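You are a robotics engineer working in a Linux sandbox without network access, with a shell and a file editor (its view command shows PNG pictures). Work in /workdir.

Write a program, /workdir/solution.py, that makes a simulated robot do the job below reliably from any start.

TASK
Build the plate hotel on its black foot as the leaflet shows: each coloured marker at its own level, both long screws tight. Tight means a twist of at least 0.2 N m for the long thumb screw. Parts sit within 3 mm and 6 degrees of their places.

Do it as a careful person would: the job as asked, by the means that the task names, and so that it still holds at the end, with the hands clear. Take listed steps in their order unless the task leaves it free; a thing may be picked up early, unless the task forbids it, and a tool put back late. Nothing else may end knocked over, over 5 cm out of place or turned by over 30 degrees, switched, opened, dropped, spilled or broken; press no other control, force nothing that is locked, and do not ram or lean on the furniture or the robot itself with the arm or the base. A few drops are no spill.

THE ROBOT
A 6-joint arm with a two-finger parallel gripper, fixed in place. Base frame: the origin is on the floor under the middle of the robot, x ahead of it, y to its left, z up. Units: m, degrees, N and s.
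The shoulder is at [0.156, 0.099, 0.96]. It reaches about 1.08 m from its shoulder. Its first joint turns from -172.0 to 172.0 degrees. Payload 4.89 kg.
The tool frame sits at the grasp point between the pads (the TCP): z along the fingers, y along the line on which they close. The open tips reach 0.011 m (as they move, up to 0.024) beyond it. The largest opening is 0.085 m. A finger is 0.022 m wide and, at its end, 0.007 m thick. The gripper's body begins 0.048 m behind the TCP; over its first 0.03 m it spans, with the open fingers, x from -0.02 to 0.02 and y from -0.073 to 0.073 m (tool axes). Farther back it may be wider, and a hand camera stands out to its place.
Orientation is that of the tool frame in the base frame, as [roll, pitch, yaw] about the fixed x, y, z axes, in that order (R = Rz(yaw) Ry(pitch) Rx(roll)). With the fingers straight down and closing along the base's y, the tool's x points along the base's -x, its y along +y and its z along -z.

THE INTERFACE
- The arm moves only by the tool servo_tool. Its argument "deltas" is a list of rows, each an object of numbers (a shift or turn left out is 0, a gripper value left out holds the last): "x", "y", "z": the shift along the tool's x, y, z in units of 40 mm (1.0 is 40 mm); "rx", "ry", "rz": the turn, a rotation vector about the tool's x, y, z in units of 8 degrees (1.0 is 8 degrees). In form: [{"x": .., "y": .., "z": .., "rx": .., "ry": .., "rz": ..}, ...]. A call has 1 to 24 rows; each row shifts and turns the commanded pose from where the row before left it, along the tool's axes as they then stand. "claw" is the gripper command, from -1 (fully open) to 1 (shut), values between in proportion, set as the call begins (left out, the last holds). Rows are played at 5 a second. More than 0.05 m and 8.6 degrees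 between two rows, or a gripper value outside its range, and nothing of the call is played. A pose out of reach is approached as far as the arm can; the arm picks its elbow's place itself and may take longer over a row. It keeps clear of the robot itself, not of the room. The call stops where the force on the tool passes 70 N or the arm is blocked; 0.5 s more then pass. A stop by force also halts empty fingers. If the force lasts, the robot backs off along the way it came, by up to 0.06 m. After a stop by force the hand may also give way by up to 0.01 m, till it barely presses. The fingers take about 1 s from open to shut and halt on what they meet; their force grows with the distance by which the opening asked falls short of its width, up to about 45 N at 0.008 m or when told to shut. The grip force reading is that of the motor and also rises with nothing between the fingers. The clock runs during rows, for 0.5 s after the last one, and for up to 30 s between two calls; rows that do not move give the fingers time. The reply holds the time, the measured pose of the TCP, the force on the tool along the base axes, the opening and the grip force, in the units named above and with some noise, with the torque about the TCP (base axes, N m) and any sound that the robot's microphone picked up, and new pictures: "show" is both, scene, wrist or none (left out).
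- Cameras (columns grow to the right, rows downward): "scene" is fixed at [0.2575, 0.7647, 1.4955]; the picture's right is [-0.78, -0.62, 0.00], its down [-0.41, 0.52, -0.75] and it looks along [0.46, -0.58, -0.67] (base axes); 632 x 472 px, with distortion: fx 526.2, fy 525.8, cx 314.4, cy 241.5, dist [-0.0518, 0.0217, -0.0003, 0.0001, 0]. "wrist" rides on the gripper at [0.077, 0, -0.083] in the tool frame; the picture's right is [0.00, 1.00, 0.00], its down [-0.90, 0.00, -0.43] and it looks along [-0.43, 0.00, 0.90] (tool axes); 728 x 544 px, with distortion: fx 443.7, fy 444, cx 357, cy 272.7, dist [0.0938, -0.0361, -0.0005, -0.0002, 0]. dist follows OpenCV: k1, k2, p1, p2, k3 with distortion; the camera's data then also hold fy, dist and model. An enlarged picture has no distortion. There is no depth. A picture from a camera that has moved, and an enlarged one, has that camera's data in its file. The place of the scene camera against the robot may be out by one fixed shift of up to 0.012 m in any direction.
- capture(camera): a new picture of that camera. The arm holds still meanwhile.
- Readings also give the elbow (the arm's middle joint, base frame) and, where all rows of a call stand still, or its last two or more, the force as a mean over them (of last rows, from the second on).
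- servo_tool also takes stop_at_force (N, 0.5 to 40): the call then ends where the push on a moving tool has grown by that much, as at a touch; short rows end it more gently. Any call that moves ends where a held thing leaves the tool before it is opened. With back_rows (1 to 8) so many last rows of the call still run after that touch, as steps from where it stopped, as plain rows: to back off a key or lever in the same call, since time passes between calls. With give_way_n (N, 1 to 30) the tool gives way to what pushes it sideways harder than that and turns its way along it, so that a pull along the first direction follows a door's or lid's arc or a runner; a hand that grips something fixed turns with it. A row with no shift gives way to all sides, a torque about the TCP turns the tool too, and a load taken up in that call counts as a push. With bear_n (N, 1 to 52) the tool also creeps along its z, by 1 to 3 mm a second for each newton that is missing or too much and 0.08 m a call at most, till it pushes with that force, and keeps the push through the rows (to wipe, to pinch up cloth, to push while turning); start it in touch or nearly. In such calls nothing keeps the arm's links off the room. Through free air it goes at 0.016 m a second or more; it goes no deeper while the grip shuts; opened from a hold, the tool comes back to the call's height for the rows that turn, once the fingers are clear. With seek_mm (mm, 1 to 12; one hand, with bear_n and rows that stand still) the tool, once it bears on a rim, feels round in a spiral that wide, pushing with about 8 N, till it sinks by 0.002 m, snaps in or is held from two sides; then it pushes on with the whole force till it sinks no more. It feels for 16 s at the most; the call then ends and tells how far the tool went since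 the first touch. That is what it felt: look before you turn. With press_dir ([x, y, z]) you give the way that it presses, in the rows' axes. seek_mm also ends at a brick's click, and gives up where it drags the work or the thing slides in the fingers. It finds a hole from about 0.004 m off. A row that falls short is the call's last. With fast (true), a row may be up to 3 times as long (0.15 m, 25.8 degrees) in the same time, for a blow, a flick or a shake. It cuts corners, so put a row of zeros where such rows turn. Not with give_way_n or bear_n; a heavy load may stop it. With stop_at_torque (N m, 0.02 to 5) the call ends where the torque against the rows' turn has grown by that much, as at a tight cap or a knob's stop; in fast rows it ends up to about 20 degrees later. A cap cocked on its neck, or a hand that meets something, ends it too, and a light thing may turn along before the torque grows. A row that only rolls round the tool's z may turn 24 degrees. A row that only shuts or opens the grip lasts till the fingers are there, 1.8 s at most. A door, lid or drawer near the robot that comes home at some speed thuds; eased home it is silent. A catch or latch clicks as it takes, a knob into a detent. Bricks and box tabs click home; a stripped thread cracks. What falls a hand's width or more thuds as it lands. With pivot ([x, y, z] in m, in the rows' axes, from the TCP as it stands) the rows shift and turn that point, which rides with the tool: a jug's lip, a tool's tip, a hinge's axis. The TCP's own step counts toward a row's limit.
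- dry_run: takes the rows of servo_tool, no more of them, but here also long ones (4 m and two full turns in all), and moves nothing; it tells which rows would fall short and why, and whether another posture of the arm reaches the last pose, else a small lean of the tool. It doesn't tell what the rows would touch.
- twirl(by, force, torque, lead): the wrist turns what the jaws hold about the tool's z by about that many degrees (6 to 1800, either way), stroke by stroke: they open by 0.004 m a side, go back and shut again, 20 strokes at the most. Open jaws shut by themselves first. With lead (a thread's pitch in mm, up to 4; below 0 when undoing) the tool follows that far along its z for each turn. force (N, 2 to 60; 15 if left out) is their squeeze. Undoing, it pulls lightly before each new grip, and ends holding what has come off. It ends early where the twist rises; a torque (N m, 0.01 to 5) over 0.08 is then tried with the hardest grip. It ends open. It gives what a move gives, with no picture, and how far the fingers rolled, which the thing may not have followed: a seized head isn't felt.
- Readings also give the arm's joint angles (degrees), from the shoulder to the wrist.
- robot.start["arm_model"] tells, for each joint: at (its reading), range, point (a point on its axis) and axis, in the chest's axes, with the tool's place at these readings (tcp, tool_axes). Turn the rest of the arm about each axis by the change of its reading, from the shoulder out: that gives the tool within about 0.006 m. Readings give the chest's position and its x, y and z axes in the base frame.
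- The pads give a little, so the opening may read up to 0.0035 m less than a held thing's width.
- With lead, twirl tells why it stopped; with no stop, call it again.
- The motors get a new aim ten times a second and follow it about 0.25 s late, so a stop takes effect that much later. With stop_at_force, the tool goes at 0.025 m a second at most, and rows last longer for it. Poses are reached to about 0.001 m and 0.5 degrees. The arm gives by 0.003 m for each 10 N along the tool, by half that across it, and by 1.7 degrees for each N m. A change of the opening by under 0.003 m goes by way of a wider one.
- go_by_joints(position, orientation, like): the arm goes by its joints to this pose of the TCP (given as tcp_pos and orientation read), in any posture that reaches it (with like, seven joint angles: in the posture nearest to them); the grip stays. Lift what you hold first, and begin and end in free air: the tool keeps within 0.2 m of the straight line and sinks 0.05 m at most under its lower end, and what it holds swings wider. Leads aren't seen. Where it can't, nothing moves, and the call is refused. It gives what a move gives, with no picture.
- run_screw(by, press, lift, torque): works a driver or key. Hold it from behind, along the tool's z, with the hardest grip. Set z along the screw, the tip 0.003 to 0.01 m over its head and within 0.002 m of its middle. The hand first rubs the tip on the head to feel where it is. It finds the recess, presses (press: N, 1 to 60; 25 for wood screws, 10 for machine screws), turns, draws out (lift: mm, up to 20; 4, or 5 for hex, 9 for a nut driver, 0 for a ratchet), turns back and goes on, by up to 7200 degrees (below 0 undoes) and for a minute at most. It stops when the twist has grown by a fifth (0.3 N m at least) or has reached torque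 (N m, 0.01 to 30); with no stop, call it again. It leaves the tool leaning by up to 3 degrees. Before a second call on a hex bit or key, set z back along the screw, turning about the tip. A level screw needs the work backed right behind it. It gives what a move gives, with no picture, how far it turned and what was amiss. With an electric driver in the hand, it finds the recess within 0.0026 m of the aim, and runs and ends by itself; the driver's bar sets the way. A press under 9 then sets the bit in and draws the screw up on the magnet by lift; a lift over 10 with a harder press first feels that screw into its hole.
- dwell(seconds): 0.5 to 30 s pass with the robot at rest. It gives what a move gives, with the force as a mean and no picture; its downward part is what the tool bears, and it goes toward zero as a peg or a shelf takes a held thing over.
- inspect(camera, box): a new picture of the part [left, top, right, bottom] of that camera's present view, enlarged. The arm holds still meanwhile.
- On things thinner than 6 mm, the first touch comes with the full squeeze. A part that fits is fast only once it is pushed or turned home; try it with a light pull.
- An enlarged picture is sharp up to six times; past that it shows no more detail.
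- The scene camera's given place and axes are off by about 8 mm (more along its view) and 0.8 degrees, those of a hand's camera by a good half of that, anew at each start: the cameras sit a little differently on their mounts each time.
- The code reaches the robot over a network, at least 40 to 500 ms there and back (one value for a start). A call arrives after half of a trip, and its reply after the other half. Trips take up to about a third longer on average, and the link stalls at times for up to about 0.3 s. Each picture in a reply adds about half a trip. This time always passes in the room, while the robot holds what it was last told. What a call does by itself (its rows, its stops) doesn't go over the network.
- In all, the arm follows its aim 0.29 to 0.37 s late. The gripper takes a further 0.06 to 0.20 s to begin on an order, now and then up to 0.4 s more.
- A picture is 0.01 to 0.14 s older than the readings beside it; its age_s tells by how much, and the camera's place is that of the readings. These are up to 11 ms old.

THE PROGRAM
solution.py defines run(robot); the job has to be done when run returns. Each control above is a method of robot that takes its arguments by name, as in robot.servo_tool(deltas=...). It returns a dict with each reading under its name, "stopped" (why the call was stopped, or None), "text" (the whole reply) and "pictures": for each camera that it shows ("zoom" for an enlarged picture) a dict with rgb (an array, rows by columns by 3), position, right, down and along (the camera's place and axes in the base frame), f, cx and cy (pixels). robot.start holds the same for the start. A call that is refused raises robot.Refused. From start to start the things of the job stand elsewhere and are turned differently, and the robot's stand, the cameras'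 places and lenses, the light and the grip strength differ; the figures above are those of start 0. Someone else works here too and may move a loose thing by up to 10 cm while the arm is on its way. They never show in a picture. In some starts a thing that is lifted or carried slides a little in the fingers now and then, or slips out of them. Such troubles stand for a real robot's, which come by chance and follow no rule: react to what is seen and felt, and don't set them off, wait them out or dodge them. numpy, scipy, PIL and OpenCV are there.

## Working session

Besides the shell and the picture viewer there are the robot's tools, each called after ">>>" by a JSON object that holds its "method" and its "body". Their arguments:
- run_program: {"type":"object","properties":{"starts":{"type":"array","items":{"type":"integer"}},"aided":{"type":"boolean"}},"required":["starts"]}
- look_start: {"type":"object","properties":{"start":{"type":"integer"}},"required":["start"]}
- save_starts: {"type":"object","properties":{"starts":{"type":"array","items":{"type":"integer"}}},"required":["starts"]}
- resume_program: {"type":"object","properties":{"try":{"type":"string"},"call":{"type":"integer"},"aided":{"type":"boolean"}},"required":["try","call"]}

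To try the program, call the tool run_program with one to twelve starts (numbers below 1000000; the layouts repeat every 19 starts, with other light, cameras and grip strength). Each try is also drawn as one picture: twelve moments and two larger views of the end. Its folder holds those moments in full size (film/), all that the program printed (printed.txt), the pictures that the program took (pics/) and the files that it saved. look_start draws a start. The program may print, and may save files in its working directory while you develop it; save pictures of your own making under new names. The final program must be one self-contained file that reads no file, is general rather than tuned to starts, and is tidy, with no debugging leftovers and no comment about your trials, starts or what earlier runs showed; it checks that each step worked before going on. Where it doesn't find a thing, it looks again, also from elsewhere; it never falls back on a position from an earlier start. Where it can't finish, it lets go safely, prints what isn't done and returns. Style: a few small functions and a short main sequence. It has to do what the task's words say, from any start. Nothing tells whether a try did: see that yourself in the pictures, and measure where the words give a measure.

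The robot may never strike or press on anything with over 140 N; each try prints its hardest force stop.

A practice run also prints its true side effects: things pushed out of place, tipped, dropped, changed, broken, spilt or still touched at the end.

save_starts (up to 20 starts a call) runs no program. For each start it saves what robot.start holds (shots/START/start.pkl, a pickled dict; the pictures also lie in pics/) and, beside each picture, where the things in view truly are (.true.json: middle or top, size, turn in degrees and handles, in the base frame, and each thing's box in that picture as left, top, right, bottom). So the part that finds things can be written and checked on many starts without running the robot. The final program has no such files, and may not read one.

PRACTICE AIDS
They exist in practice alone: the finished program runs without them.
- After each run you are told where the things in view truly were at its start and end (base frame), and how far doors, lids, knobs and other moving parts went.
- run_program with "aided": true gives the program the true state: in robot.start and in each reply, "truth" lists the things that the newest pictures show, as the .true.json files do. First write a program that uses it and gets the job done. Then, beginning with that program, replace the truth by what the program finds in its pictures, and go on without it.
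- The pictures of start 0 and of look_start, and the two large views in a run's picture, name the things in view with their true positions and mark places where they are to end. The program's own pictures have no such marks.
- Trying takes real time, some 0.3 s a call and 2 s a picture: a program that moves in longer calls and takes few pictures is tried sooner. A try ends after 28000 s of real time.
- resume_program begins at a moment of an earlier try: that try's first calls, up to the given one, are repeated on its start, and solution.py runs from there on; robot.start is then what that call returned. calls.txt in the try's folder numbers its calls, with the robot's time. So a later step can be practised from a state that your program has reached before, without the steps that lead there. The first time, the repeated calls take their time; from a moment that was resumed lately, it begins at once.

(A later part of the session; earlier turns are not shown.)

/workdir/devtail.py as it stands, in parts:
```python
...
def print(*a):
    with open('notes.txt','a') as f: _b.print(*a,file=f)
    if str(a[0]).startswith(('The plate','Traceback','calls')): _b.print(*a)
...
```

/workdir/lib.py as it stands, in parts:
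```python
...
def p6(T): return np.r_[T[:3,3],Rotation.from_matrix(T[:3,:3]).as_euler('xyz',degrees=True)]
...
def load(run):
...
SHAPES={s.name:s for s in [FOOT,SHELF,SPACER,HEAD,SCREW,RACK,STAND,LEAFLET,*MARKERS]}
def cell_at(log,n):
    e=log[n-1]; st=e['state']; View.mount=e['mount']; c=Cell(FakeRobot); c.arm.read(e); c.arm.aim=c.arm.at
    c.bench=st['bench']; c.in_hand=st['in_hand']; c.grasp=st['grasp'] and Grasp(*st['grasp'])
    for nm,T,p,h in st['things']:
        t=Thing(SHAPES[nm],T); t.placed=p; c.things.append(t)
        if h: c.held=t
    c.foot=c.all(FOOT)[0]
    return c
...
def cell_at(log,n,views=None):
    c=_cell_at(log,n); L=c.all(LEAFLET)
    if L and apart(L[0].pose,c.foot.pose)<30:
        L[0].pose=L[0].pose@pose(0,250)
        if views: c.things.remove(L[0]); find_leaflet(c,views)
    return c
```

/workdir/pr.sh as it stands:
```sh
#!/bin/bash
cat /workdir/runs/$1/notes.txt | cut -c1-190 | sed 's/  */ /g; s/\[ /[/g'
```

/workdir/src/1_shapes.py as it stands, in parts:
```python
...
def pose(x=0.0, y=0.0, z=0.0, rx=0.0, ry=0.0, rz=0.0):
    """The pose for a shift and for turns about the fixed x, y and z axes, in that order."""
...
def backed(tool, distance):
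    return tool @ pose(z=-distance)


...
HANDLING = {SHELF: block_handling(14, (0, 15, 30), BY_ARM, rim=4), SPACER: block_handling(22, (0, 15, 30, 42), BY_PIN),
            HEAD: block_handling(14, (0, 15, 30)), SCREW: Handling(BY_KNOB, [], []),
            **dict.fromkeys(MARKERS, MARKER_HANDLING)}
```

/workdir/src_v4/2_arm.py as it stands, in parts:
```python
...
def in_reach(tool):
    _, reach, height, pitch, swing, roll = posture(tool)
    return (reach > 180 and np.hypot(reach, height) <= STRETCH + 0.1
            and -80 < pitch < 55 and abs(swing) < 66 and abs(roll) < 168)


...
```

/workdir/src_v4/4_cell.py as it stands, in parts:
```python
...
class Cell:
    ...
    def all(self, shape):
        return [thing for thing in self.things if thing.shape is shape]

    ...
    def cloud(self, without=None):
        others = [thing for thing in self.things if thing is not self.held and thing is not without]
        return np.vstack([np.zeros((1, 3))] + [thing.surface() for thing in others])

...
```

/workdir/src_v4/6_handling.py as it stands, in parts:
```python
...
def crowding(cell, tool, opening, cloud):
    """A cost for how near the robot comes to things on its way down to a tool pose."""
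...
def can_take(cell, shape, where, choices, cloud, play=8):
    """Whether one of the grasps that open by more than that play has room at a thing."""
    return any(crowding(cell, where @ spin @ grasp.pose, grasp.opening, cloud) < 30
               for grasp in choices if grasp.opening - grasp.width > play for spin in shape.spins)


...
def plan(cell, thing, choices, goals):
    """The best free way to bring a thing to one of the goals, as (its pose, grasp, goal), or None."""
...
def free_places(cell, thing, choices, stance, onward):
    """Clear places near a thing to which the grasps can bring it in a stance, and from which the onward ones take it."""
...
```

>>> {"method": "run_program", "body": {"starts": [228,229,231,234,237,238,239,240,242,243,244,245]}}

```text
start 228: the program ran to its end; ended at 672 s after 173 calls; force stops 0; side effects: none; picture: runs/023_start228/film.png
truly, at the start (base frame, m): red level marker middle [0.573, -0.008, 0.752], turned -19.0 degrees; hotel shelf middle [0.677, 0.209, 0.749], turned -94.0 degrees; spacer block middle [0.932, 0.165, 0.761], turned 45.0 degrees; yellow level marker middle [0.701, 0.062, 0.752], turned -20.0 degrees; hotel shelf middle [0.673, -0.107, 0.749], turned -89.0 degrees; spacer block middle [0.927, -0.105, 0.761], turned -47.0 degrees; green level marker middle [0.808, -0.057, 0.752], turned 114.0 degrees; hotel shelf middle [0.69, 0.34, 0.749], turned -92.0 degrees; spacer block middle [0.89, 0.304, 0.761], turned -152.0 degrees; blue level marker middle [0.859, 0.063, 0.757], turned -141.0 degrees; hotel shelf middle [0.687, -0.257, 0.749], turned -96.0 degrees; spacer block middle [0.981, -0.224, 0.761], turned -7.0 degrees; purple level marker middle [0.61, 0.058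, 0.752], turned 147.0 degrees; hotel shelf middle [0.725, 0.498, 0.749], turned -73.0 degrees; head block middle [0.933, -0.314, 0.747], turned -1.0 degrees; long thumb screw middle [0.93, 0.493, 0.846], turned -107.0 degrees
truly, at the end (base frame, m): red level marker middle [0.573, -0.008, 0.752], turned -19.0 degrees; hotel shelf middle [0.824, 0.05, 0.765], turned -90.0 degrees; spacer block middle [0.85, -0.219, 0.761], turned 90.0 degrees; yellow level marker middle [0.701, 0.062, 0.752], turned -20.0 degrees; hotel shelf middle [0.734, -0.399, 0.749], turned -90.0 degrees; spacer block middle [0.927, -0.105, 0.761], turned -47.0 degrees; green level marker middle [0.808, -0.057, 0.752], turned 114.0 degrees; hotel shelf middle [0.69, 0.34, 0.749], turned -92.0 degrees; spacer block middle [0.89, 0.304, 0.761], turned -152.0 degrees; blue level marker middle [0.647, 0.116, 0.758], turned -124.0 degrees; hotel shelf middle [0.687, -0.257, 0.749], turned -96.0 degrees; spacer block middle [0.981, -0.224, 0.761], turned -7.0 degrees; purple level marker middle [0.647, 0.082, 0.758], turned 78.0 degrees; hotel shelf middle [0.725, 0.498, 0.749], turned -73.0 degrees; head block middle [0.933, -0.314, 0.747], turned -1.0 degrees; long thumb screw middle [0.93, 0.493, 0.846], turned -107.0 degrees
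The plate hotel is not finished: a red marker could not be put in its place.
calls 173 sim 671.5 real 1171 cpu 417

start 229: the program ran to its end; ended at 1277 s after 462 calls; force stops 0; side effects: none; picture: runs/023_start229/film.png
truly, at the start (base frame, m): red level marker middle [0.756, -0.074, 0.752], turned -115.0 degrees; hotel shelf middle [0.745, 0.16, 0.749], turned -90.0 degrees; spacer block middle [0.921, 0.16, 0.761], turned 162.0 degrees; yellow level marker middle [0.756, 0.02, 0.752], turned 96.0 degrees; hotel shelf middle [0.751, -0.164, 0.749], turned -87.0 degrees; spacer block middle [0.957, -0.171, 0.761], turned 150.0 degrees; green level marker middle [0.625, -0.026, 0.752], turned 107.0 degrees; hotel shelf middle [0.776, 0.278, 0.749], turned -90.0 degrees; spacer block middle [0.99, 0.301, 0.761], turned -99.0 degrees; blue level marker middle [0.756, 0.035, 0.747], turned -96.0 degrees; hotel shelf middle [0.736, -0.294, 0.749], turned -88.0 degrees; spacer block middle [0.975, -0.305, 0.761], turned -116.0 degrees; purple level marker middle [0.648, 0.075, 0.752], turned -136.0 degrees; hotel shelf middle [0.73, 0.421, 0.749], turned -105.0 degrees; head block middle [0.848, -0.449, 0.747], turned -29.0 degrees; long thumb screw middle [0.92, 0.493, 0.846], turned -96.0 degrees
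truly, at the end (base frame, m): red level marker middle [0.782, 0.037, 0.772], turned -74.0 degrees; hotel shelf middle [0.874, 0.0, 0.765], turned -90.0 degrees; spacer block middle [0.831, 0.0, 0.791], turned -90.0 degrees; yellow level marker middle [0.782, 0.036, 0.808], turned 108.0 degrees; hotel shelf middle [0.874, 0.0, 0.801], turned -90.0 degrees; spacer block middle [0.831, -0.001, 0.827], turned -90.0 degrees; green level marker middle [0.783, 0.035, 0.844], turned 104.0 degrees; hotel shelf middle [0.874, -0.002, 0.837], turned -90.0 degrees; spacer block middle [0.83, -0.001, 0.863], turned -90.0 degrees; blue level marker middle [0.783, 0.034, 0.88], turned -61.0 degrees; hotel shelf middle [0.874, -0.002, 0.873], turned -90.0 degrees; spacer block middle [0.83, -0.001, 0.899], turned -90.0 degrees; purple level marker middle [0.782, 0.035, 0.916], turned -145.0 degrees; hotel shelf middle [0.873, -0.002, 0.909], turned -90.0 degrees; head block middle [0.819, -0.001, 0.921], turned -90.0 degrees; long thumb screw middle [0.827, -0.027, 0.849], turned -167.0 degrees
The plate hotel is built.
calls 462 sim 1276.6 real 2928 cpu 109

start 231: the program ran to its end; ended at 1653 s after 520 calls; force stops 0; side effects: none; picture: runs/023_start231/film.png
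truly, at the start (base frame, m): red level marker middle [0.591, -0.092, 0.752], turned -136.0 degrees; hotel shelf middle [0.672, 0.109, 0.749], turned -91.0 degrees; spacer block middle [0.926, 0.088, 0.761], turned -56.0 degrees; yellow level marker middle [0.826, 0.08, 0.752], turned -177.0 degrees; hotel shelf middle [0.686, -0.208, 0.749], turned -88.0 degrees; spacer block middle [0.849, -0.246, 0.761], turned -94.0 degrees; green level marker middle [0.69, -0.125, 0.752], turned -138.0 degrees; hotel shelf middle [0.673, 0.277, 0.749], turned -95.0 degrees; spacer block middle [0.886, 0.277, 0.761], turned -96.0 degrees; blue level marker middle [0.585, -0.026, 0.752], turned 70.0 degrees; hotel shelf middle [0.695, -0.342, 0.749], turned -90.0 degrees; spacer block middle [0.934, -0.458, 0.761], turned -133.0 degrees; purple level marker middle [0.699, -0.102, 0.752], turned -128.0 degrees; hotel shelf middle [0.719, 0.408, 0.749], turned -92.0 degrees; head block middle [0.706, -0.471, 0.747], turned 77.0 degrees; long thumb screw middle [0.926, 0.433, 0.846], turned -98.0 degrees
truly, at the end (base frame, m): red level marker middle [0.733, -0.014, 0.773], turned -155.0 degrees; hotel shelf middle [0.825, -0.051, 0.801], turned -90.0 degrees; spacer block middle [0.781, -0.05, 0.791], turned -90.0 degrees; yellow level marker middle [0.734, -0.015, 0.809], turned 92.0 degrees; hotel shelf middle [0.824, -0.05, 0.765], turned -90.0 degrees; spacer block middle [0.781, -0.051, 0.827], turned -90.0 degrees; green level marker middle [0.827, -0.349, 0.752], turned -139.0 degrees; hotel shelf middle [0.673, 0.277, 0.749], turned -95.0 degrees; spacer block middle [0.886, 0.277, 0.761], turned -96.0 degrees; blue level marker middle [0.585, -0.026, 0.752],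 turned 70.0 degrees; hotel shelf middle [0.825, -0.051, 0.837], turned -90.0 degrees; spacer block middle [0.934, -0.458, 0.761], turned -133.0 degrees; purple level marker middle [0.649, -0.018, 0.758], turned -111.0 degrees; hotel shelf middle [0.719, 0.408, 0.749], turned -92.0 degrees; head block middle [0.706, -0.471, 0.747], turned 77.0 degrees; long thumb screw middle [0.926, 0.433, 0.846], turned -98.0 degrees
The plate hotel is not finished: a green marker could not be put in its place.
calls 520 sim 1653.3 real 2730 cpu 1002

start 234: the program ran to its end; ended at 1079 s after 370 calls; force stops 0; side effects: none; picture: runs/023_start234/film.png
truly, at the start (base frame, m): red level marker middle [0.436, -0.042, 0.752], turned 124.0 degrees; hotel shelf middle [0.529, 0.058, 0.749], turned -87.0 degrees; spacer block middle [0.758, 0.042, 0.761], turned -103.0 degrees; yellow level marker middle [0.582, -0.049, 0.748], turned -92.0 degrees; hotel shelf middle [0.545, -0.26, 0.749], turned -90.0 degrees; spacer block middle [0.754, -0.244, 0.761], turned -47.0 degrees; green level marker middle [0.44, -0.167, 0.752], turned -153.0 degrees; hotel shelf middle [0.545, 0.192, 0.749], turned -90.0 degrees; spacer block middle [0.724, 0.197, 0.761], turned 154.0 degrees; blue level marker middle [0.437, -0.082, 0.752], turned -167.0 degrees; hotel shelf middle [0.578, -0.389, 0.749], turned -88.0 degrees; spacer block middle [0.571, -0.522, 0.761], turned 35.0 degrees; purple level marker middle [0.566, -0.095, 0.752], turned -114.0 degrees; hotel shelf middle [0.523, 0.34, 0.749], turned -93.0 degrees; head block middle [0.76, -0.41, 0.747], turned -105.0 degrees; long thumb screw middle [0.848, 0.369, 0.846], turned -105.0 degrees
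truly, at the end (base frame, m): red level marker middle [0.583, -0.064, 0.772], turned 96.0 degrees; hotel shelf middle [0.674, -0.099, 0.801], turned -90.0 degrees; spacer block middle [0.631, -0.1, 0.791], turned -90.0 degrees; yellow level marker middle [0.583, -0.064, 0.808], turned 42.0 degrees; hotel shelf middle [0.674, -0.1, 0.765], turned -90.0 degrees; spacer block middle [0.631, -0.099, 0.827], turned -90.0 degrees; green level marker middle [0.583, -0.064, 0.844], turned -105.0 degrees; hotel shelf middle [0.674, -0.1, 0.873], turned -90.0 degrees; spacer block middle [0.631, -0.1, 0.863], turned -90.0 degrees; blue level marker middle [0.583, -0.064, 0.88], turned 164.0 degrees; hotel shelf middle [0.675, -0.1, 0.837], turned -91.0 degrees; spacer block middle [0.631, -0.099, 0.899], turned -90.0 degrees; purple level marker middle [0.584, -0.063, 0.916], turned -104.0 degrees; hotel shelf middle [0.674, -0.1, 0.909], turned -90.0 degrees; head block middle [0.62, -0.099, 0.921], turned -90.0 degrees; long thumb screw middle [0.627, -0.127, 0.849], turned 165.0 degrees
The plate hotel is built.
calls 370 sim 1079.0 real 2494 cpu 68

start 237: the program ran to its end; ended at 1373 s after 470 calls; force stops 0; side effects: none; picture: runs/023_start237/film.png
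truly, at the start (base frame, m): red level marker middle [0.713, 0.023, 0.747], turned -89.0 degrees; hotel shelf middle [0.687, 0.217, 0.749], turned -89.0 degrees; spacer block middle [0.888, 0.205, 0.761], turned 56.0 degrees; yellow level marker middle [0.58, 0.112, 0.752], turned 2.0 degrees; hotel shelf middle [0.743, -0.128, 0.749], turned -96.0 degrees; spacer block middle [0.917, -0.048, 0.761], turned 68.0 degrees; green level marker middle [0.75, -0.011, 0.757], turned -33.0 degrees; hotel shelf middle [0.701, 0.347, 0.749], turned -88.0 degrees; spacer block middle [0.862, 0.359, 0.761], turned -81.0 degrees; blue level marker middle [0.704, 0.107, 0.748], turned 89.0 degrees; hotel shelf middle [0.662, -0.282, 0.749], turned -87.0 degrees; spacer block middle [0.87, -0.265, 0.761], turned -175.0 degrees; purple level marker middle [0.735, 0.04, 0.751], turned 159.0 degrees; hotel shelf middle [0.756, 0.505, 0.749], turned -90.0 degrees; head block middle [0.614, -0.437, 0.747], turned 62.0 degrees; long thumb screw middle [0.956, 0.508, 0.846], turned -90.0 degrees
truly, at the end (base frame, m): red level marker middle [0.733, 0.086, 0.772], turned 90.0 degrees; hotel shelf middle [0.824, 0.05, 0.801], turned -90.0 degrees; spacer block middle [0.781, 0.05, 0.791], turned -90.0 degrees; yellow level marker middle [0.733, 0.086, 0.808], turned -18.0 degrees; hotel shelf middle [0.824, 0.05, 0.765], turned -90.0 degrees; spacer block middle [0.781, 0.05, 0.827], turned -90.0 degrees; green level marker middle [0.732, 0.086, 0.844], turned -76.0 degrees; hotel shelf middle [0.824, 0.05, 0.837], turned -90.0 degrees; spacer block middle [0.781, 0.049, 0.863], turned -90.0 degrees; blue level marker middle [0.732, 0.085, 0.88], turned -165.0 degrees; hotel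 shelf middle [0.824, 0.05, 0.873], turned -90.0 degrees; spacer block middle [0.781, 0.049, 0.899], turned -90.0 degrees; purple level marker middle [0.734, 0.084, 0.916], turned 134.0 degrees; hotel shelf middle [0.825, 0.049, 0.909], turned -90.0 degrees; head block middle [0.77, 0.049, 0.921], turned -90.0 degrees; long thumb screw middle [0.777, 0.023, 0.849], turned -144.0 degrees
The plate hotel is built.
calls 470 sim 1373.1 real 2394 cpu 114

start 238: the program ran to its end; ended at 1323 s after 457 calls; force stops 0; side effects: none; picture: runs/023_start238/film.png
truly, at the start (base frame, m): red level marker middle [0.44, -0.091, 0.752], turned -73.0 degrees; hotel shelf middle [0.553, 0.112, 0.749], turned -90.0 degrees; spacer block middle [0.807, 0.007, 0.761], turned -11.0 degrees; yellow level marker middle [0.558, -0.003, 0.752], turned 65.0 degrees; hotel shelf middle [0.534, -0.222, 0.749], turned -92.0 degrees; spacer block middle [0.74, -0.254, 0.761], turned -170.0 degrees; green level marker middle [0.555, -0.137, 0.752], turned -146.0 degrees; hotel shelf middle [0.545, 0.242, 0.749], turned -90.0 degrees; spacer block middle [0.735, 0.191, 0.761], turned -43.0 degrees; blue level marker middle [0.433, -0.135, 0.752], turned 123.0 degrees; hotel shelf middle [0.513, -0.44, 0.749], turned -169.0 degrees; spacer block middle [0.783, -0.439, 0.761], turned 167.0 degrees; purple level marker middle [0.573, -0.043, 0.752], turned 26.0 degrees; hotel shelf middle [0.534, 0.37, 0.749], turned 85.0 degrees; head block middle [0.654, -0.432, 0.747], turned 149.0 degrees; long thumb screw middle [0.847, 0.357, 0.846], turned -122.0 degrees
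truly, at the end (base frame, m): red level marker middle [0.583, -0.014, 0.772], turned -39.0 degrees; hotel shelf middle [0.674, -0.05, 0.765], turned -90.0 degrees; spacer block middle [0.631, -0.051, 0.863], turned -90.0 degrees; yellow level marker middle [0.583, -0.014, 0.808], turned 112.0 degrees; hotel shelf middle [0.674, -0.05, 0.801], turned -90.0 degrees; spacer block middle [0.631, -0.05, 0.791], turned -90.0 degrees; green level marker middle [0.584, -0.015, 0.844], turned -143.0 degrees; hotel shelf middle [0.675, -0.051, 0.837], turned -90.0 degrees; spacer block middle [0.631, -0.051, 0.827], turned -90.0 degrees; blue level marker middle [0.583, -0.015, 0.88], turned 167.0 degrees; hotel shelf middle [0.674, -0.051, 0.873], turned -90.0 degrees; spacer block middle [0.63, -0.051, 0.899], turned -90.0 degrees; purple level marker middle [0.583, -0.016, 0.916], turned 106.0 degrees; hotel shelf middle [0.674, -0.051, 0.909], turned -90.0 degrees; head block middle [0.619, -0.051, 0.921], turned -90.0 degrees; long thumb screw middle [0.627, -0.077, 0.849], turned 170.0 degrees
The plate hotel is built.
calls 457 sim 1322.8 real 2336 cpu 105

start 239: the program ran to its end; ended at 1138 s after 409 calls; force stops 0; side effects: none; picture: runs/023_start239/film.png
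truly, at the start (base frame, m): red level marker middle [0.498, -0.031, 0.752], turned -60.0 degrees; hotel shelf middle [0.582, 0.07, 0.749], turned -88.0 degrees; spacer block middle [0.772, 0.065, 0.761], turned -47.0 degrees; yellow level marker middle [0.605, -0.029, 0.752], turned -42.0 degrees; hotel shelf middle [0.589, -0.263, 0.749], turned -87.0 degrees; spacer block middle [0.778, -0.262, 0.761], turned 49.0 degrees; green level marker middle [0.605, -0.164, 0.752], turned -24.0 degrees; hotel shelf middle [0.575, 0.198, 0.749], turned -93.0 degrees; spacer block middle [0.837, 0.201, 0.761], turned -54.0 degrees; blue level marker middle [0.63, -0.067, 0.748], turned 83.0 degrees; hotel shelf middle [0.637, -0.428, 0.749], turned -71.0 degrees; spacer block middle [0.868, -0.452, 0.761], turned -85.0 degrees; purple level marker middle [0.503, -0.165, 0.752], turned -100.0 degrees; hotel shelf middle [0.614, 0.337, 0.749], turned -97.0 degrees; head block middle [0.705, -0.591, 0.747], turned -18.0 degrees; long thumb screw middle [0.796, 0.38, 0.846], turned -117.0 degrees
truly, at the end (base frame, m): red level marker middle [0.632, -0.064, 0.772], turned -59.0 degrees; hotel shelf middle [0.724, -0.1, 0.801], turned -90.0 degrees; spacer block middle [0.681, -0.1, 0.791], turned -90.0 degrees; yellow level marker middle [0.633, -0.064, 0.808], turned -35.0 degrees; hotel shelf middle [0.724, -0.1, 0.765], turned -90.0 degrees; spacer block middle [0.681, -0.1, 0.827], turned -90.0 degrees; green level marker middle [0.634, -0.065, 0.844], turned -20.0 degrees; hotel shelf middle [0.725, -0.101, 0.837], turned -90.0 degrees; spacer block middle [0.681, -0.1, 0.863], turned -90.0 degrees; blue level marker middle [0.633, -0.065, 0.88], turned 105.0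 degrees; hotel shelf middle [0.725, -0.1, 0.873], turned -90.0 degrees; spacer block middle [0.681, -0.1, 0.899], turned -90.0 degrees; purple level marker middle [0.634, -0.065, 0.916], turned -70.0 degrees; hotel shelf middle [0.724, -0.101, 0.909], turned -90.0 degrees; head block middle [0.67, -0.1, 0.921], turned -90.0 degrees; long thumb screw middle [0.677, -0.127, 0.849], turned -158.0 degrees
The plate hotel is built.
calls 409 sim 1137.9 real 1773 cpu 74

start 240: the program ran to its end; ended at 1766 s after 629 calls; force stops 0; side effects: none; picture: runs/023_start240/film.png
truly, at the start (base frame, m): red level marker middle [0.597, -0.108, 0.752], turned 130.0 degrees; hotel shelf middle [0.595, 0.11, 0.749], turned -90.0 degrees; spacer block middle [0.833, 0.085, 0.761], turned 73.0 degrees; yellow level marker middle [0.679, 0.031, 0.752], turned 176.0 degrees; hotel shelf middle [0.591, -0.206, 0.749], turned -90.0 degrees; spacer block middle [0.803, -0.167, 0.761], turned 2.0 degrees; green level marker middle [0.485, -0.12, 0.752], turned 120.0 degrees; hotel shelf middle [0.588, 0.229, 0.749], turned -89.0 degrees; spacer block middle [0.767, 0.215, 0.761], turned -84.0 degrees; blue level marker middle [0.606, -0.048, 0.752], turned 79.0 degrees; hotel shelf middle [0.586, -0.343, 0.749], turned -80.0 degrees; spacer block middle [0.771, -0.364, 0.761], turned -14.0 degrees; purple level marker middle [0.616, 0.031, 0.752], turned 121.0 degrees; hotel shelf middle [0.635, 0.401, 0.749], turned -75.0 degrees; head block middle [0.635, -0.512, 0.747], turned 8.0 degrees; long thumb screw middle [0.79, 0.4, 0.846], turned -88.0 degrees
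truly, at the end (base frame, m): red level marker middle [0.634, -0.015, 0.772], turned 144.0 degrees; hotel shelf middle [0.725, -0.05, 0.801], turned -90.0 degrees; spacer block middle [0.681, -0.051, 0.827], turned -90.0 degrees; yellow level marker middle [0.633, -0.014, 0.808], turned -135.0 degrees; hotel shelf middle [0.725, -0.05, 0.765], turned -90.0 degrees; spacer block middle [0.681, -0.05, 0.791], turned -90.0 degrees; green level marker middle [0.633, -0.015, 0.844], turned 171.0 degrees; hotel shelf middle [0.725, -0.05, 0.837], turned -90.0 degrees; spacer block middle [0.682, -0.051, 0.863], turned -90.0 degrees; blue level marker middle [0.633, -0.015, 0.88], turned -76.0 degrees; hotel shelf middle [0.725, -0.051, 0.873], turned -90.0 degrees; spacer block middle [0.682, -0.051, 0.899], turned -90.0 degrees; purple level marker middle [0.634, -0.016, 0.916], turned 150.0 degrees; hotel shelf middle [0.725, -0.051, 0.909], turned -90.0 degrees; head block middle [0.671, -0.051, 0.921], turned -90.0 degrees; long thumb screw middle [0.677, -0.077, 0.849], turned -145.0 degrees
The plate hotel is built.
calls 629 sim 1765.8 real 3877 cpu 119

start 242: the program ran to its end; ended at 1135 s after 364 calls; force stops 0; side effects: none; picture: runs/023_start242/film.png
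truly, at the start (base frame, m): red level marker middle [0.554, -0.038, 0.752], turned -56.0 degrees; hotel shelf middle [0.546, 0.162, 0.749], turned -87.0 degrees; spacer block middle [0.783, 0.126, 0.761], turned 54.0 degrees; yellow level marker middle [0.556, 0.044, 0.752], turned -139.0 degrees; hotel shelf middle [0.538, -0.153, 0.749], turned -90.0 degrees; spacer block middle [0.742, -0.222, 0.761], turned 180.0 degrees; green level marker middle [0.453, -0.072, 0.752], turned -171.0 degrees; hotel shelf middle [0.536, 0.29, 0.749], turned -89.0 degrees; spacer block middle [0.715, 0.298, 0.761], turned -78.0 degrees; blue level marker middle [0.428, 0.01, 0.752], turned 142.0 degrees; hotel shelf middle [0.53, -0.295, 0.749], turned 100.0 degrees; spacer block middle [0.742, -0.355, 0.761], turned -158.0 degrees; purple level marker middle [0.419, -0.028, 0.752], turned 10.0 degrees; hotel shelf middle [0.548, 0.452, 0.749], turned -81.0 degrees; head block middle [0.557, -0.43, 0.747], turned 164.0 degrees; long thumb screw middle [0.825, 0.443, 0.846], turned -88.0 degrees
truly, at the end (base frame, m): red level marker middle [0.583, 0.035, 0.772], turned -58.0 degrees; hotel shelf middle [0.675, 0.0, 0.765], turned -90.0 degrees; spacer block middle [0.631, 0.0, 0.827], turned -90.0 degrees; yellow level marker middle [0.583, 0.036, 0.808], turned -86.0 degrees; hotel shelf middle [0.675, 0.0, 0.801], turned -90.0 degrees; spacer block middle [0.631, 0.0, 0.791], turned -90.0 degrees; green level marker middle [0.583, 0.036, 0.844], turned -160.0 degrees; hotel shelf middle [0.675, 0.0, 0.873], turned -90.0 degrees; spacer block middle [0.631, 0.0, 0.863], turned -90.0 degrees; blue level marker middle [0.583, 0.036, 0.88], turned 114.0 degrees; hotel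 shelf middle [0.674, 0.0, 0.837], turned -90.0 degrees; spacer block middle [0.631, 0.0, 0.899], turned -90.0 degrees; purple level marker middle [0.584, 0.035, 0.916], turned 49.0 degrees; hotel shelf middle [0.675, 0.0, 0.909], turned -90.0 degrees; head block middle [0.62, 0.0, 0.921], turned -90.0 degrees; long thumb screw middle [0.627, -0.027, 0.849], turned -135.0 degrees
The plate hotel is built.
calls 364 sim 1135.1 real 1842 cpu 77

start 243: the program ran to its end; ended at 1084 s after 345 calls; force stops 0; side effects: none; picture: runs/023_start243/film.png
truly, at the start (base frame, m): red level marker middle [0.585, -0.191, 0.752], turned -85.0 degrees; hotel shelf middle [0.706, 0.017, 0.749], turned -92.0 degrees; spacer block middle [0.889, -0.013, 0.761], turned -65.0 degrees; yellow level marker middle [0.58, -0.071, 0.752], turned 171.0 degrees; hotel shelf middle [0.695, -0.31, 0.749], turned -90.0 degrees; spacer block middle [0.923, -0.311, 0.761], turned -58.0 degrees; green level marker middle [0.6, -0.223, 0.752], turned -175.0 degrees; hotel shelf middle [0.67, 0.146, 0.749], turned -90.0 degrees; spacer block middle [0.956, 0.147, 0.761], turned -67.0 degrees; blue level marker middle [0.577, -0.14, 0.752], turned 33.0 degrees; hotel shelf middle [0.673, -0.457, 0.749], turned -85.0 degrees; spacer block middle [0.772, -0.601, 0.761], turned -2.0 degrees; purple level marker middle [0.703, -0.143, 0.752], turned 116.0 degrees; hotel shelf middle [0.676, 0.299, 0.749], turned -106.0 degrees; head block middle [0.688, -0.71, 0.747], turned -10.0 degrees; long thumb screw middle [0.865, 0.326, 0.846], turned -101.0 degrees
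truly, at the end (base frame, m): red level marker middle [0.733, -0.115, 0.772], turned -150.0 degrees; hotel shelf middle [0.825, -0.15, 0.801], turned -90.0 degrees; spacer block middle [0.781, -0.15, 0.791], turned -90.0 degrees; yellow level marker middle [0.733, -0.114, 0.808], turned 165.0 degrees; hotel shelf middle [0.825, -0.15, 0.765], turned -89.0 degrees; spacer block middle [0.781, -0.15, 0.827], turned -90.0 degrees; green level marker middle [0.733, -0.114, 0.844], turned -160.0 degrees; hotel shelf middle [0.825, -0.15, 0.837], turned -90.0 degrees; spacer block middle [0.781, -0.15, 0.863], turned -90.0 degrees; blue level marker middle [0.733, -0.114, 0.88], turned 36.0 degrees; hotel shelf middle [0.824, -0.15, 0.873], turned -90.0 degrees; spacer block middle [0.781, -0.15, 0.899], turned -90.0 degrees; purple level marker middle [0.733, -0.115, 0.916], turned 116.0 degrees; hotel shelf middle [0.824, -0.15, 0.909], turned -90.0 degrees; head block middle [0.77, -0.15, 0.921], turned -90.0 degrees; long thumb screw middle [0.777, -0.177, 0.849], turned -173.0 degrees
The plate hotel is built.
calls 345 sim 1084.0 real 1812 cpu 58

start 244: the program ran to its end; ended at 1528 s after 493 calls; force stops 0; side effects: none; picture: runs/023_start244/film.png
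truly, at the start (base frame, m): red level marker middle [0.43, -0.074, 0.752], turned -67.0 degrees; hotel shelf middle [0.546, 0.165, 0.749], turned -95.0 degrees; spacer block middle [0.782, 0.168, 0.761], turned 40.0 degrees; yellow level marker middle [0.441, 0.052, 0.752], turned -32.0 degrees; hotel shelf middle [0.545, -0.16, 0.749], turned -90.0 degrees; spacer block middle [0.76, -0.147, 0.761], turned -106.0 degrees; green level marker middle [0.417, -0.235, 0.752], turned 35.0 degrees; hotel shelf middle [0.551, 0.3, 0.749], turned -90.0 degrees; spacer block middle [0.836, 0.317, 0.761], turned -69.0 degrees; blue level marker middle [0.553, 0.055, 0.752], turned 53.0 degrees; hotel shelf middle [0.576, -0.319, 0.749], turned -97.0 degrees; spacer block middle [0.666, -0.45, 0.761], turned -90.0 degrees; purple level marker middle [0.431, 0.015, 0.752], turned -50.0 degrees; hotel shelf middle [0.557, 0.46, 0.749], turned -91.0 degrees; head block middle [0.473, -0.469, 0.747], turned -117.0 degrees; long thumb screw middle [0.711, 0.379, 0.846], turned -98.0 degrees
truly, at the end (base frame, m): red level marker middle [0.583, 0.036, 0.772], turned -33.0 degrees; hotel shelf middle [0.674, -0.001, 0.801], turned -90.0 degrees; spacer block middle [0.63, -0.001, 0.827], turned -90.0 degrees; yellow level marker middle [0.584, 0.035, 0.808], turned -46.0 degrees; hotel shelf middle [0.675, 0.0, 0.765], turned -90.0 degrees; spacer block middle [0.631, 0.0, 0.791], turned -90.0 degrees; green level marker middle [0.583, 0.035, 0.844], turned 135.0 degrees; hotel shelf middle [0.674, -0.002, 0.837], turned -90.0 degrees; spacer block middle [0.63, -0.001, 0.863], turned -90.0 degrees; blue level marker middle [0.583, 0.035, 0.88], turned 80.0 degrees;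 hotel shelf middle [0.674, -0.002, 0.873], turned -91.0 degrees; spacer block middle [0.63, -0.002, 0.899], turned -90.0 degrees; purple level marker middle [0.583, 0.035, 0.916], turned -85.0 degrees; hotel shelf middle [0.674, -0.002, 0.909], turned -90.0 degrees; head block middle [0.619, -0.001, 0.921], turned -90.0 degrees; long thumb screw middle [0.627, -0.027, 0.849], turned 173.0 degrees
The plate hotel is built.
calls 493 sim 1527.7 real 3312 cpu 105

start 245: the program ran to its end; ended at 1155 s after 410 calls; force stops 0; side effects: none; picture: runs/023_start245/film.png
truly, at the start (base frame, m): red level marker middle [0.589, 0.022, 0.747], turned -123.0 degrees; hotel shelf middle [0.606, 0.16, 0.749], turned -86.0 degrees; spacer block middle [0.797, 0.162, 0.761], turned 105.0 degrees; yellow level marker middle [0.631, 0.039, 0.748], turned -107.0 degrees; hotel shelf middle [0.628, -0.164, 0.749], turned -96.0 degrees; spacer block middle [0.806, -0.199, 0.761], turned 123.0 degrees; green level marker middle [0.629, -0.053, 0.752], turned 41.0 degrees; hotel shelf middle [0.598, 0.295, 0.749], turned -94.0 degrees; spacer block middle [0.795, 0.296, 0.761], turned -4.0 degrees; blue level marker middle [0.511, -0.061, 0.752], turned -75.0 degrees; hotel shelf middle [0.599, -0.3, 0.749], turned -90.0 degrees; spacer block middle [0.769, -0.461, 0.761], turned -51.0 degrees; purple level marker middle [0.604, -0.001, 0.752], turned -165.0 degrees; hotel shelf middle [0.646, 0.451, 0.749], turned -84.0 degrees; head block middle [0.636, -0.433, 0.747], turned 142.0 degrees; long thumb screw middle [0.881, 0.446, 0.846], turned -103.0 degrees
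truly, at the end (base frame, m): red level marker middle [0.633, 0.035, 0.772], turned 44.0 degrees; hotel shelf middle [0.724, -0.001, 0.801], turned -90.0 degrees; spacer block middle [0.681, 0.0, 0.791], turned -90.0 degrees; yellow level marker middle [0.633, 0.036, 0.808], turned 135.0 degrees; hotel shelf middle [0.724, -0.001, 0.765], turned -90.0 degrees; spacer block middle [0.681, 0.0, 0.827], turned -90.0 degrees; green level marker middle [0.633, 0.035, 0.844], turned 75.0 degrees; hotel shelf middle [0.725, 0.001, 0.873], turned -90.0 degrees; spacer block middle [0.681, 0.0, 0.863], turned -90.0 degrees; blue level marker middle [0.633, 0.036, 0.88], turned -54.0 degrees; hotel shelf middle [0.725, 0.0, 0.837], turned -90.0 degrees; spacer block middle [0.681, 0.0, 0.899], turned -90.0 degrees; purple level marker middle [0.633, 0.036, 0.916], turned -159.0 degrees; hotel shelf middle [0.725, 0.001, 0.909], turned -90.0 degrees; head block middle [0.67, 0.0, 0.921], turned -90.0 degrees; long thumb screw middle [0.677, -0.027, 0.849], turned -147.0 degrees
The plate hotel is built.
calls 410 sim 1155.0 real 1872 cpu 93
```

```bash
cd /workdir && ./pr.sh 023_start228 | cut -c1-190 | grep -v -E "^ (gripped|hold|put|confirm)" | head -90
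```

```text
 calibrated [770. 50. 739.5 -0. -0. -90. ] 0.98
 marker red marker [573.4 -7.9 754.5 180. 0. -10.4] 0.95 0
 marker yellow marker [701.4 62.1 749.5 0. 0. -87.7] 0.91 0
 marker green marker [807.7 -57.5 749.5 0. 0. 139.1] 0.92 0
 marker blue marker [858.9 62.8 754.7 0. 0. -166.2] 0.97 0
 marker purple marker [609.6 57.8 749.5 0. 0. 6. ] 0.93 0
 survey: missing []
 foot [770. 50. 739.5 -0. -0. -90. ]
 leaflet [1023.9 47.6 739.5 -0. -0. -90.9]
 shelf [618.6 -107.2 739.5 -0. 0. -88.9]
 shelf [635. 341.5 739.5 -0. 0. -91.9]
 shelf [632.7 -251.3 739.5 0. 0. -96.2]
 shelf [622.2 212.6 739.5 0. 0. -93.6]
 shelf [672.9 481.6 739.5 0. 0. -72.6]
 spacer [919.3 -112.6 739.5 0. 0. -46.7]
 spacer [884. 314.4 739.5 -0. -0. -151.5]
 spacer [939.2 157.3 739.5 0. -0. 45.2]
 spacer [979. -234.3 739.5 -0. 0. -7.5]
 head block [933.6 -313.5 739.5 0. 0. -1. ]
 screw stand [920.2 462.9 739.5 0. 0. 73.1]
 screw [911.5 434.2 924.5 0. 0. 73.1]
 screw [928.9 491.6 924.5 0. 0. 73.1]
 rack [648.1 49.9 739.4 -0. 0. 90. ]
 red marker [573.4 -7.9 754.5 180. 0. -10.4]
 yellow marker [701.4 62.1 749.5 0. 0. -87.7]
 green marker [807.7 -57.5 749.5 0. 0. 139.1]
 blue marker [858.9 62.8 754.7 0. 0. -166.2]
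 purple marker [609.6 57.8 749.5 0. 0. 6. ]
[19] t=57.1 carry spacer [939.2 157.3 739.5 0. -0. 45.2] to [860.1 -219.9 739.5 0. 0. 90. ] cost 0.0 [-0. 0. 43.7]
[36] t=119.3 carry blue marker [858.9 62.8 754.7 0. 0. 73.8] to [648.1 115.9 755.4 -0. 0. 90. ] cost 2.0 [-1.6 19.9 85.3]
[51] t=154.9 carry purple marker [609.6 57.8 749.5 0. 0. 156. ] to [648.1 -16.1 755.4 -0. 0. 90. ] cost 2.0 [-19. -6.4 162. ]
[66] t=203.4 carry purple marker [648.8 -15.7 755.4 -0. 0. 90.7] to [648.1 82.9 755.4 -0. 0. 90. ] cost 2.0 [-2.4 -19.9 96.9]
[83] t=246.6 carry shelf [618.6 -107.2 739.5 -0. 0. -88.9] to [680.2 -400. 739.5 -0. -0. -90. ] cost 0.0 [0. 0. 115.6]
[99] t=298.1 carry shelf [622.2 212.6 739.5 0. 0. -93.6] to [770. 50. 755.5 -0. -0. -90. ] cost 0.0 [-0. 0. 78.6]
Looking again: no red marker was found that can be taken.
 lost []
 survey: missing []
Looking again: no red marker was found that can be taken.
 lost []
 survey: missing []
Looking again: no red marker was found that can be taken.
 lost []
 survey: missing []
Looking again: no red marker was found that can be taken.
 lost []
 survey: missing []
Looking again: no red marker was found that can be taken.
 lost []
 survey: missing []
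Looking again: no red marker was found that can be taken.
 lost []
 survey: missing []
Looking again: no red marker was found that can be taken.
 lost []
 survey: missing []
Looking again: no red marker was found that can be taken.
The plate hotel is not finished: a red marker could not be put in its place.
calls 173 sim 671.5 real 1171 cpu 417
```

```bash
cd /workdir && ./pr.sh 023_start231 | cut -c1-190 | grep -v -E "^ (gripped|hold|put|confirm)" | tail -n +28 | head -90; grep -c "Looking again" runs/023_*/notes.txt
```

```text
 purple marker [699.1 -102. 750.1 0. 0. 118.3]
[19] t=53.3 carry purple marker [699.1 -102. 750.1 0. 0. 73.3] to [648. -17. 756. -0. 0. 90.] cost 2.0 [1.4 -20. 85.9]
[34] t=108.4 carry green marker [690.4 -124.8 755.1 -180. 0. -179.8] to [830.1 -349.9 755.1 180. -0. -180. ] cost 18.0 [-0. 0. 23.4]
[51] t=164.8 carry spacer [838.1 -245. 740.1 -0. -0. -94. ] to [860. -229.9 740.1 -0. 0. -90. ] cost 0.0 [-0. -0. 112.9]
[68] t=207.3 carry spacer [859.3 -230.3 739.8 -0. 0. -90.3] to [860. -229.9 740.1 -0. 0. -90. ] cost 0.0 [0. 0. 115.]
[84] t=246.8 carry spacer [859.7 -229.7 739.8 -0. -0. -90.4] to [860. -229.9 740.1 -0. 0. -90. ] cost 0.0 [0. -0. 114.9]
[101] t=287.6 carry spacer [859.4 -229.7 739.7 -0. 0. -89.9] to [860. -229.9 740.1 -0. 0. -90. ] cost 0.0 [0. 0. 115.4]
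[118] t=328.2 carry shelf [631.3 -210.4 740.2 -0. -0. -87.8] to [770. -49.9 756.1 -0. 0. -90. ] cost 0.0 [0. -0. 125.1]
[135] t=374.0 carry shelf [639.9 -342. 740.1 -0. 0. -89.9] to [620.1 -320. 740.1 -0. 0. -90. ] cost 0.0 [0. 0. 132.1]
[152] t=419.8 carry shelf [619.6 -319.7 739.9 -0. -0. -90.1] to [620.1 -320. 740.1 -0. 0. -90. ] cost 0.0 [-0. -0. 131.6]
[169] t=463.0 carry shelf [619.6 -319.7 740.1 0. 0. -89.9] to [620.1 -320. 740.1 -0. 0. -90. ] cost 0.0 [0. 0. 131.8]
[186] t=506.6 carry shelf [619.1 -320.6 740. -0. -0. -90. ] to [620.1 -320. 740.1 -0. 0. -90. ] cost 0.0 [-0. -0. 131.8]
[203] t=550.3 carry red marker [590.8 -92.4 750.1 0. 0. 48.4] to [732.6 -13.9 770. -0. 0. 30.1] cost 2.0 [-2.6 19.8 82.5]
[220] t=594.6 carry spacer [917. 82.1 740.1 0. 0. -56.2] to [770. -49.9 770.1 -0. 0. -90. ] cost 0.0 [0. 0. 127.3]
[236] t=639.0 carry shelf [617.6 109.7 740.1 0. -0. -90.6] to [770. -49.9 792.1 -0. 0. -90. ] cost 0.0 [-0. -0. 91.9]
[253] t=685.6 carry yellow marker [826.2 80. 750.1 0. 0. 95.4] to [733.6 -14.4 806.1 -0. 0. 30.2] cost 2.0 [5.8 19.2 107.1]
[270] t=736.2 carry spacer [860.5 -230.1 739.9 -0. 0. -89.8] to [770. -49.9 806.1 -0. 0. -90. ] cost 0.0 [0. 0. 115.5]
[287] t=787.3 carry shelf [619.2 -320.2 740.1 -0. 0. -90.2] to [770. -49.9 828.1 -0. 0. -90. ] cost 0.0 [0. -0. 131.6]
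Looking again: the shelf is not where it should be.
 lost ['shelf']
 [305] stray shelf [683.7 -244.9 752.7] [632. -251.6 740.1 0. 0. -83. ] 1.0
 survey: missing []
[305] t=854.7 carry shelf [632. -251.6 740.1 0. 0. -83. ] to [620. -260. 740.1 -0. 0. -90. ] cost 0.0 [-0. -0. -46.9]
[322] t=906.2 carry shelf [618.2 -259.8 740.1 0. -0. -90.1] to [620. -260. 740.1 -0. 0. -90. ] cost 0.0 [-0. 0. -52.6]
[338] t=951.9 carry shelf [621. -259.6 740. 0. -0. -90.1] to [620. -260. 740.1 -0. 0. -90. ] cost 0.0 [-0. 0. -52.8]
 [347] t=988.8 STOP: stopped in row 6: the held thing left the tool [0.6215, -0.2622, 0.799]
Looking again: the arm was stopped on its way.
 lost ['shelf', 'blue marker']
 [365] stray shelf [665.8 -270.4 757.1] [613.1 -273.1 740.1 0. 0. -87.3] 0.99
 marker blue marker [585.6 -26.3 750.1 0. 0. 172.6] 0.94 2
 survey: missing []
[369] t=1046.4 carry shelf [613.1 -273.1 740.1 0. 0. -87.3] to [620.1 -290. 740.1 -0. 0. -90. ] cost 0.0 [-0. -0. -48.4]
[386] t=1096.5 carry shelf [620.2 -290.1 740. 0. 0. -90.2] to [620.1 -290. 740.1 -0. 0. -90. ] cost 0.0 [-0. 0. -50.5]
[400] t=1140.9 carry shelf [620.2 -288.7 740. 0. -0. -90. ] to [620.1 -290. 740.1 -0. 0. -90. ] cost 0.0 [-0. -0. -50.5]
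[417] t=1190.6 carry shelf [620.9 -290. 739.9 0. 0. -89.5] to [620.1 -290. 740.1 -0. 0. -90. ] cost 0.0 [-0. 0. -49.9]
 is_there yellow marker [0.5 0.1 -0.4 0. -0. -0. ] 0.88
[438] t=1273.3 carry shelf [619.2 -291.3 740. -0. -0. -90.1] to [770. -49.9 828.1 -0. 0. -90. ] cost 0.0 [-0. -0. -50.3]
Looking again: no green marker was found that can be taken.
 lost []
 survey: missing []
Looking again: no green marker was found that can be taken.
 lost ['blue marker']
 marker blue marker [585.4 -26.2 750.1 0. 0. 143.6] 0.93 2
 survey: missing []
Looking again: no green marker was found that can be taken.
 lost ['blue marker']
 marker blue marker [585.1 -26.4 750.1 0. 0. 44.7] 0.93 2
 survey: missing []
Looking again: no green marker was found that can be taken.
 lost []
 survey: missing []
Looking again: no green marker was found that can be taken.
 lost []
 survey: missing []
Looking again: no green marker was found that can be taken.
 lost []
 survey: missing []
Looking again: no green marker was found that can be taken.
 lost []
 survey: missing []
Looking again: no green marker was found that can be taken.
The plate hotel is not finished: a green marker could not be put in its place.
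calls 520 sim 1653.3 real 2730 cpu 1002
runs/023_start228/notes.txt:8
runs/023_start229/notes.txt:1
runs/023_start231/notes.txt:10
runs/023_start234/notes.txt:0
runs/023_start237/notes.txt:1
runs/023_start238/notes.txt:3
runs/023_start239/notes.txt:2
runs/023_start240/notes.txt:5
runs/023_start242/notes.txt:0
runs/023_start243/notes.txt:0
runs/023_start244/notes.txt:3
runs/023_start245/notes.txt:0
```

```bash
cd /workdir && cat > t16.py <<'E'
import lib,warnings; warnings.simplefilter('ignore')
from lib import *
run,n,name=sys.argv[1],int(sys.argv[2]),sys.argv[3]
log,es,mk=load(run); c=cell_at(log,n,) if 0 else None
V=[mk(i) for i,(m,e) in enumerate(es) if m<=20]
c=cell_at(log,n); c.held=None
t=c.all(SHAPES[name])[0]; print(p6(t.pose)); cloud=c.cloud()
for g in lib.TIPPING:
    print(g.opening,[ '%.0f'%crowding(c,t.pose@s@g.pose,g.opening,cloud) for s in t.shape.spins])
    print('   reach',[int(in_reach(t.pose@s@g.pose)) for s in t.shape.spins],[int(in_reach(backed(t.pose@s@g.pose,45))) for s in t.shape.spins])
usual,makeshift,rests=HANDLING[t.shape]
choices=[g for g in usual+makeshift if can_take(c,t.shape,t.pose,[g],cloud,0)]; print(len(choices),[(g.cost,g.opening) for g in choices])
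for stance,onward in rests:
    P=free_places(c,t,choices,stance,onward); print('onward',can_take(c,t.shape,t.pose,onward,cloud),len(P),[p6(p)[:2] for p in P[:5]])
    print(plan(c,t,choices,[g@s for g in P for s in t.shape.spins]) is not None)
E
python3 t16.py 023_start228 120 'red marker'; python3 t16.py 023_start231 470 'green marker';  python3 t16.py 023_start231 33 'green marker'
```

```text
[573.4  -7.9 754.5 180.    0.  -10.4]
27 ['inf', 'inf', 'inf', 'inf', 'inf', 'inf', 'inf', 'inf', 'inf', 'inf', 'inf', 'inf', 'inf', 'inf', 'inf', 'inf', 'inf', 'inf', 'inf', 'inf', 'inf', 'inf', 'inf', 'inf']
   reach [0, 0, 0, 1, 1, 1, 1, 1, 1, 1, 1, 1, 1, 1, 1, 1, 1, 1, 1, 1, 1, 1, 1, 0] [0, 0, 0, 1, 1, 1, 1, 1, 1, 1, 0, 0, 0, 1, 1, 1, 1, 1, 1, 1, 1, 1, 1, 0]
27 ['inf', 'inf', '2', '2', '2', '3', 'inf', 'inf', 'inf', 'inf', 'inf', '9', '8', '6', '5', '3', '3', '2', '2', '2', '2', '2', 'inf', 'inf']
   reach [0, 0, 1, 1, 1, 1, 1, 1, 1, 1, 1, 1, 1, 1, 1, 1, 1, 1, 1, 1, 1, 1, 1, 1] [0, 0, 1, 1, 1, 1, 1, 1, 1, 1, 1, 1, 1, 1, 1, 1, 1, 1, 1, 1, 1, 1, 0, 0]
21 ['inf', 'inf', 'inf', 'inf', 'inf', 'inf', 'inf', 'inf', 'inf', 'inf', 'inf', 'inf', 'inf', 'inf', 'inf', 'inf', 'inf', 'inf', 'inf', 'inf', 'inf', 'inf', 'inf', 'inf']
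   reach [0, 0, 0, 1, 1, 1, 1, 1, 1, 1, 1, 1, 1, 1, 1, 1, 1, 1, 1, 1, 1, 1, 1, 0] [0, 0, 0, 1, 1, 1, 1, 1, 1, 1, 0, 0, 0, 1, 1, 1, 1, 1, 1, 1, 1, 1, 1, 0]
21 ['inf', 'inf', '7', '7', '7', '9', 'inf', 'inf', 'inf', 'inf', 'inf', '14', '13', '12', '10', '8', '8', '7', '7', '7', '7', '7', 'inf', 'inf']
   reach [0, 0, 1, 1, 1, 1, 1, 1, 1, 1, 1, 1, 1, 1, 1, 1, 1, 1, 1, 1, 1, 1, 1, 1] [0, 0, 1, 1, 1, 1, 1, 1, 1, 1, 1, 1, 1, 1, 1, 1, 1, 1, 1, 1, 1, 1, 0, 0]
6 [(12.5, 27), (15.5, 21), (18.0, 27), (18.0, 27), (21.0, 21), (21.0, 21)]
onward False 0 []
False
onward True 24 [array([620. , -70.1]), array([620. , -70.1]), array([620. , -70.1]), array([620. , -70.1]), array([620. , -70.1])]
True
[ 827.3 -349.2  755.1  180.     0.   179.1]
27 ['inf', 'inf', 'inf', 'inf', 'inf', 'inf', 'inf', 'inf', 'inf', 'inf', 'inf', 'inf', 'inf', 'inf', 'inf', 'inf', 'inf', 'inf', 'inf', 'inf', 'inf', 'inf', 'inf', 'inf']
   reach [1, 1, 1, 1, 1, 1, 1, 1, 1, 0, 0, 0, 0, 0, 0, 0, 0, 0, 0, 0, 1, 1, 1, 1] [1, 1, 1, 1, 1, 1, 1, 1, 1, 0, 0, 0, 0, 0, 0, 0, 0, 0, 0, 0, 1, 1, 1, 1]
27 ['inf', 'inf', 'inf', 'inf', 'inf', 'inf', 'inf', 'inf', '2', '3', '3', '2', '2', '2', 'inf', 'inf', 'inf', 'inf', 'inf', 'inf', '2', 'inf', 'inf', 'inf']
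   reach [0, 0, 0, 0, 0, 0, 0, 0, 1, 1, 1, 1, 1, 1, 0, 0, 1, 1, 1, 1, 1, 0, 0, 0] [0, 0, 0, 0, 0, 0, 0, 0, 1, 1, 1, 1, 1, 1, 0, 0, 1, 1, 1, 1, 1, 0, 0, 0]
21 ['inf', 'inf', 'inf', 'inf', 'inf', 'inf', 'inf', 'inf', 'inf', 'inf', 'inf', 'inf', 'inf', 'inf', 'inf', 'inf', 'inf', 'inf', 'inf', 'inf', 'inf', 'inf', 'inf', 'inf']
   reach [1, 1, 1, 1, 1, 1, 1, 1, 1, 0, 0, 0, 0, 0, 0, 0, 0, 0, 0, 0, 1, 1, 1, 1] [1, 1, 1, 1, 1, 1, 1, 1, 1, 0, 0, 0, 0, 0, 0, 0, 0, 0, 0, 0, 1, 1, 1, 1]
21 ['inf', 'inf', 'inf', 'inf', 'inf', 'inf', 'inf', 'inf', '7', '8', '8', '7', '7', '7', 'inf', 'inf', 'inf', 'inf', 'inf', 'inf', '7', 'inf', 'inf', 'inf']
   reach [0, 0, 0, 0, 0, 0, 0, 0, 1, 1, 1, 1, 1, 1, 0, 0, 1, 1, 1, 1, 1, 0, 0, 0] [0, 0, 0, 0, 0, 0, 0, 0, 1, 1, 1, 1, 1, 1, 0, 0, 1, 1, 1, 1, 1, 0, 0, 0]
6 [(12.5, 27), (15.5, 21), (18.0, 27), (18.0, 27), (21.0, 21), (21.0, 21)]
onward False 0 []
False
onward True 24 [array([ 830.1, -349.9]), array([ 830.1, -349.9]), array([ 830.1, -349.9]), array([ 830.1, -349.9]), array([ 830.1, -349.9])]
True
[ 690.4 -124.8  755.1  180.     0.   150.2]
27 ['inf', 'inf', 'inf', 'inf', 'inf', 'inf', 'inf', 'inf', 'inf', 'inf', 'inf', 'inf', 'inf', 'inf', 'inf', 'inf', 'inf', 'inf', 'inf', 'inf', 'inf', 'inf', 'inf', 'inf']
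   reach [1, 1, 1, 1, 1, 1, 1, 1, 1, 1, 0, 0, 0, 0, 1, 1, 1, 1, 1, 1, 1, 1, 1, 1] [1, 1, 1, 1, 1, 1, 1, 1, 1, 1, 0, 0, 0, 0, 1, 1, 1, 1, 1, 1, 1, 1, 1, 1]
27 ['inf', 'inf', 'inf', 'inf', 'inf', 'inf', 'inf', 'inf', 'inf', 'inf', 'inf', 'inf', 'inf', 'inf', 'inf', 'inf', 'inf', 'inf', 'inf', 'inf', 'inf', 'inf', 'inf', 'inf']
   reach [1, 1, 1, 1, 1, 1, 1, 1, 1, 1, 1, 0, 0, 1, 1, 1, 1, 1, 1, 1, 1, 1, 1, 1] [0, 1, 1, 1, 1, 1, 1, 1, 1, 1, 1, 0, 0, 1, 1, 1, 1, 1, 1, 1, 1, 1, 0, 0]
21 ['inf', 'inf', 'inf', 'inf', 'inf', 'inf', 'inf', 'inf', 'inf', 'inf', 'inf', 'inf', 'inf', 'inf', 'inf', 'inf', 'inf', 'inf', 'inf', 'inf', 'inf', 'inf', 'inf', 'inf']
   reach [1, 1, 1, 1, 1, 1, 1, 1, 1, 1, 0, 0, 0, 0, 1, 1, 1, 1, 1, 1, 1, 1, 1, 1] [1, 1, 1, 1, 1, 1, 1, 1, 1, 1, 0, 0, 0, 0, 1, 1, 1, 1, 1, 1, 1, 1, 1, 1]
21 ['inf', 'inf', 'inf', 'inf', 'inf', 'inf', 'inf', 'inf', 'inf', 'inf', 'inf', 'inf', 'inf', 'inf', 'inf', 'inf', 'inf', 'inf', 'inf', 'inf', 'inf', 'inf', 'inf', 'inf']
   reach [1, 1, 1, 1, 1, 1, 1, 1, 1, 1, 1, 0, 0, 1, 1, 1, 1, 1, 1, 1, 1, 1, 1, 1] [0, 1, 1, 1, 1, 1, 1, 1, 1, 1, 1, 0, 0, 1, 1, 1, 1, 1, 1, 1, 1, 1, 0, 0]
4 [(18.0, 27), (18.0, 27), (21.0, 21), (21.0, 21)]
onward False 0 []
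False
onward False 24 [array([799.9, 100.1]), array([799.9, 100.1]), array([799.9, 100.1]), array([799.9, 100.1]), array([799.9, 100.1])]
True
```

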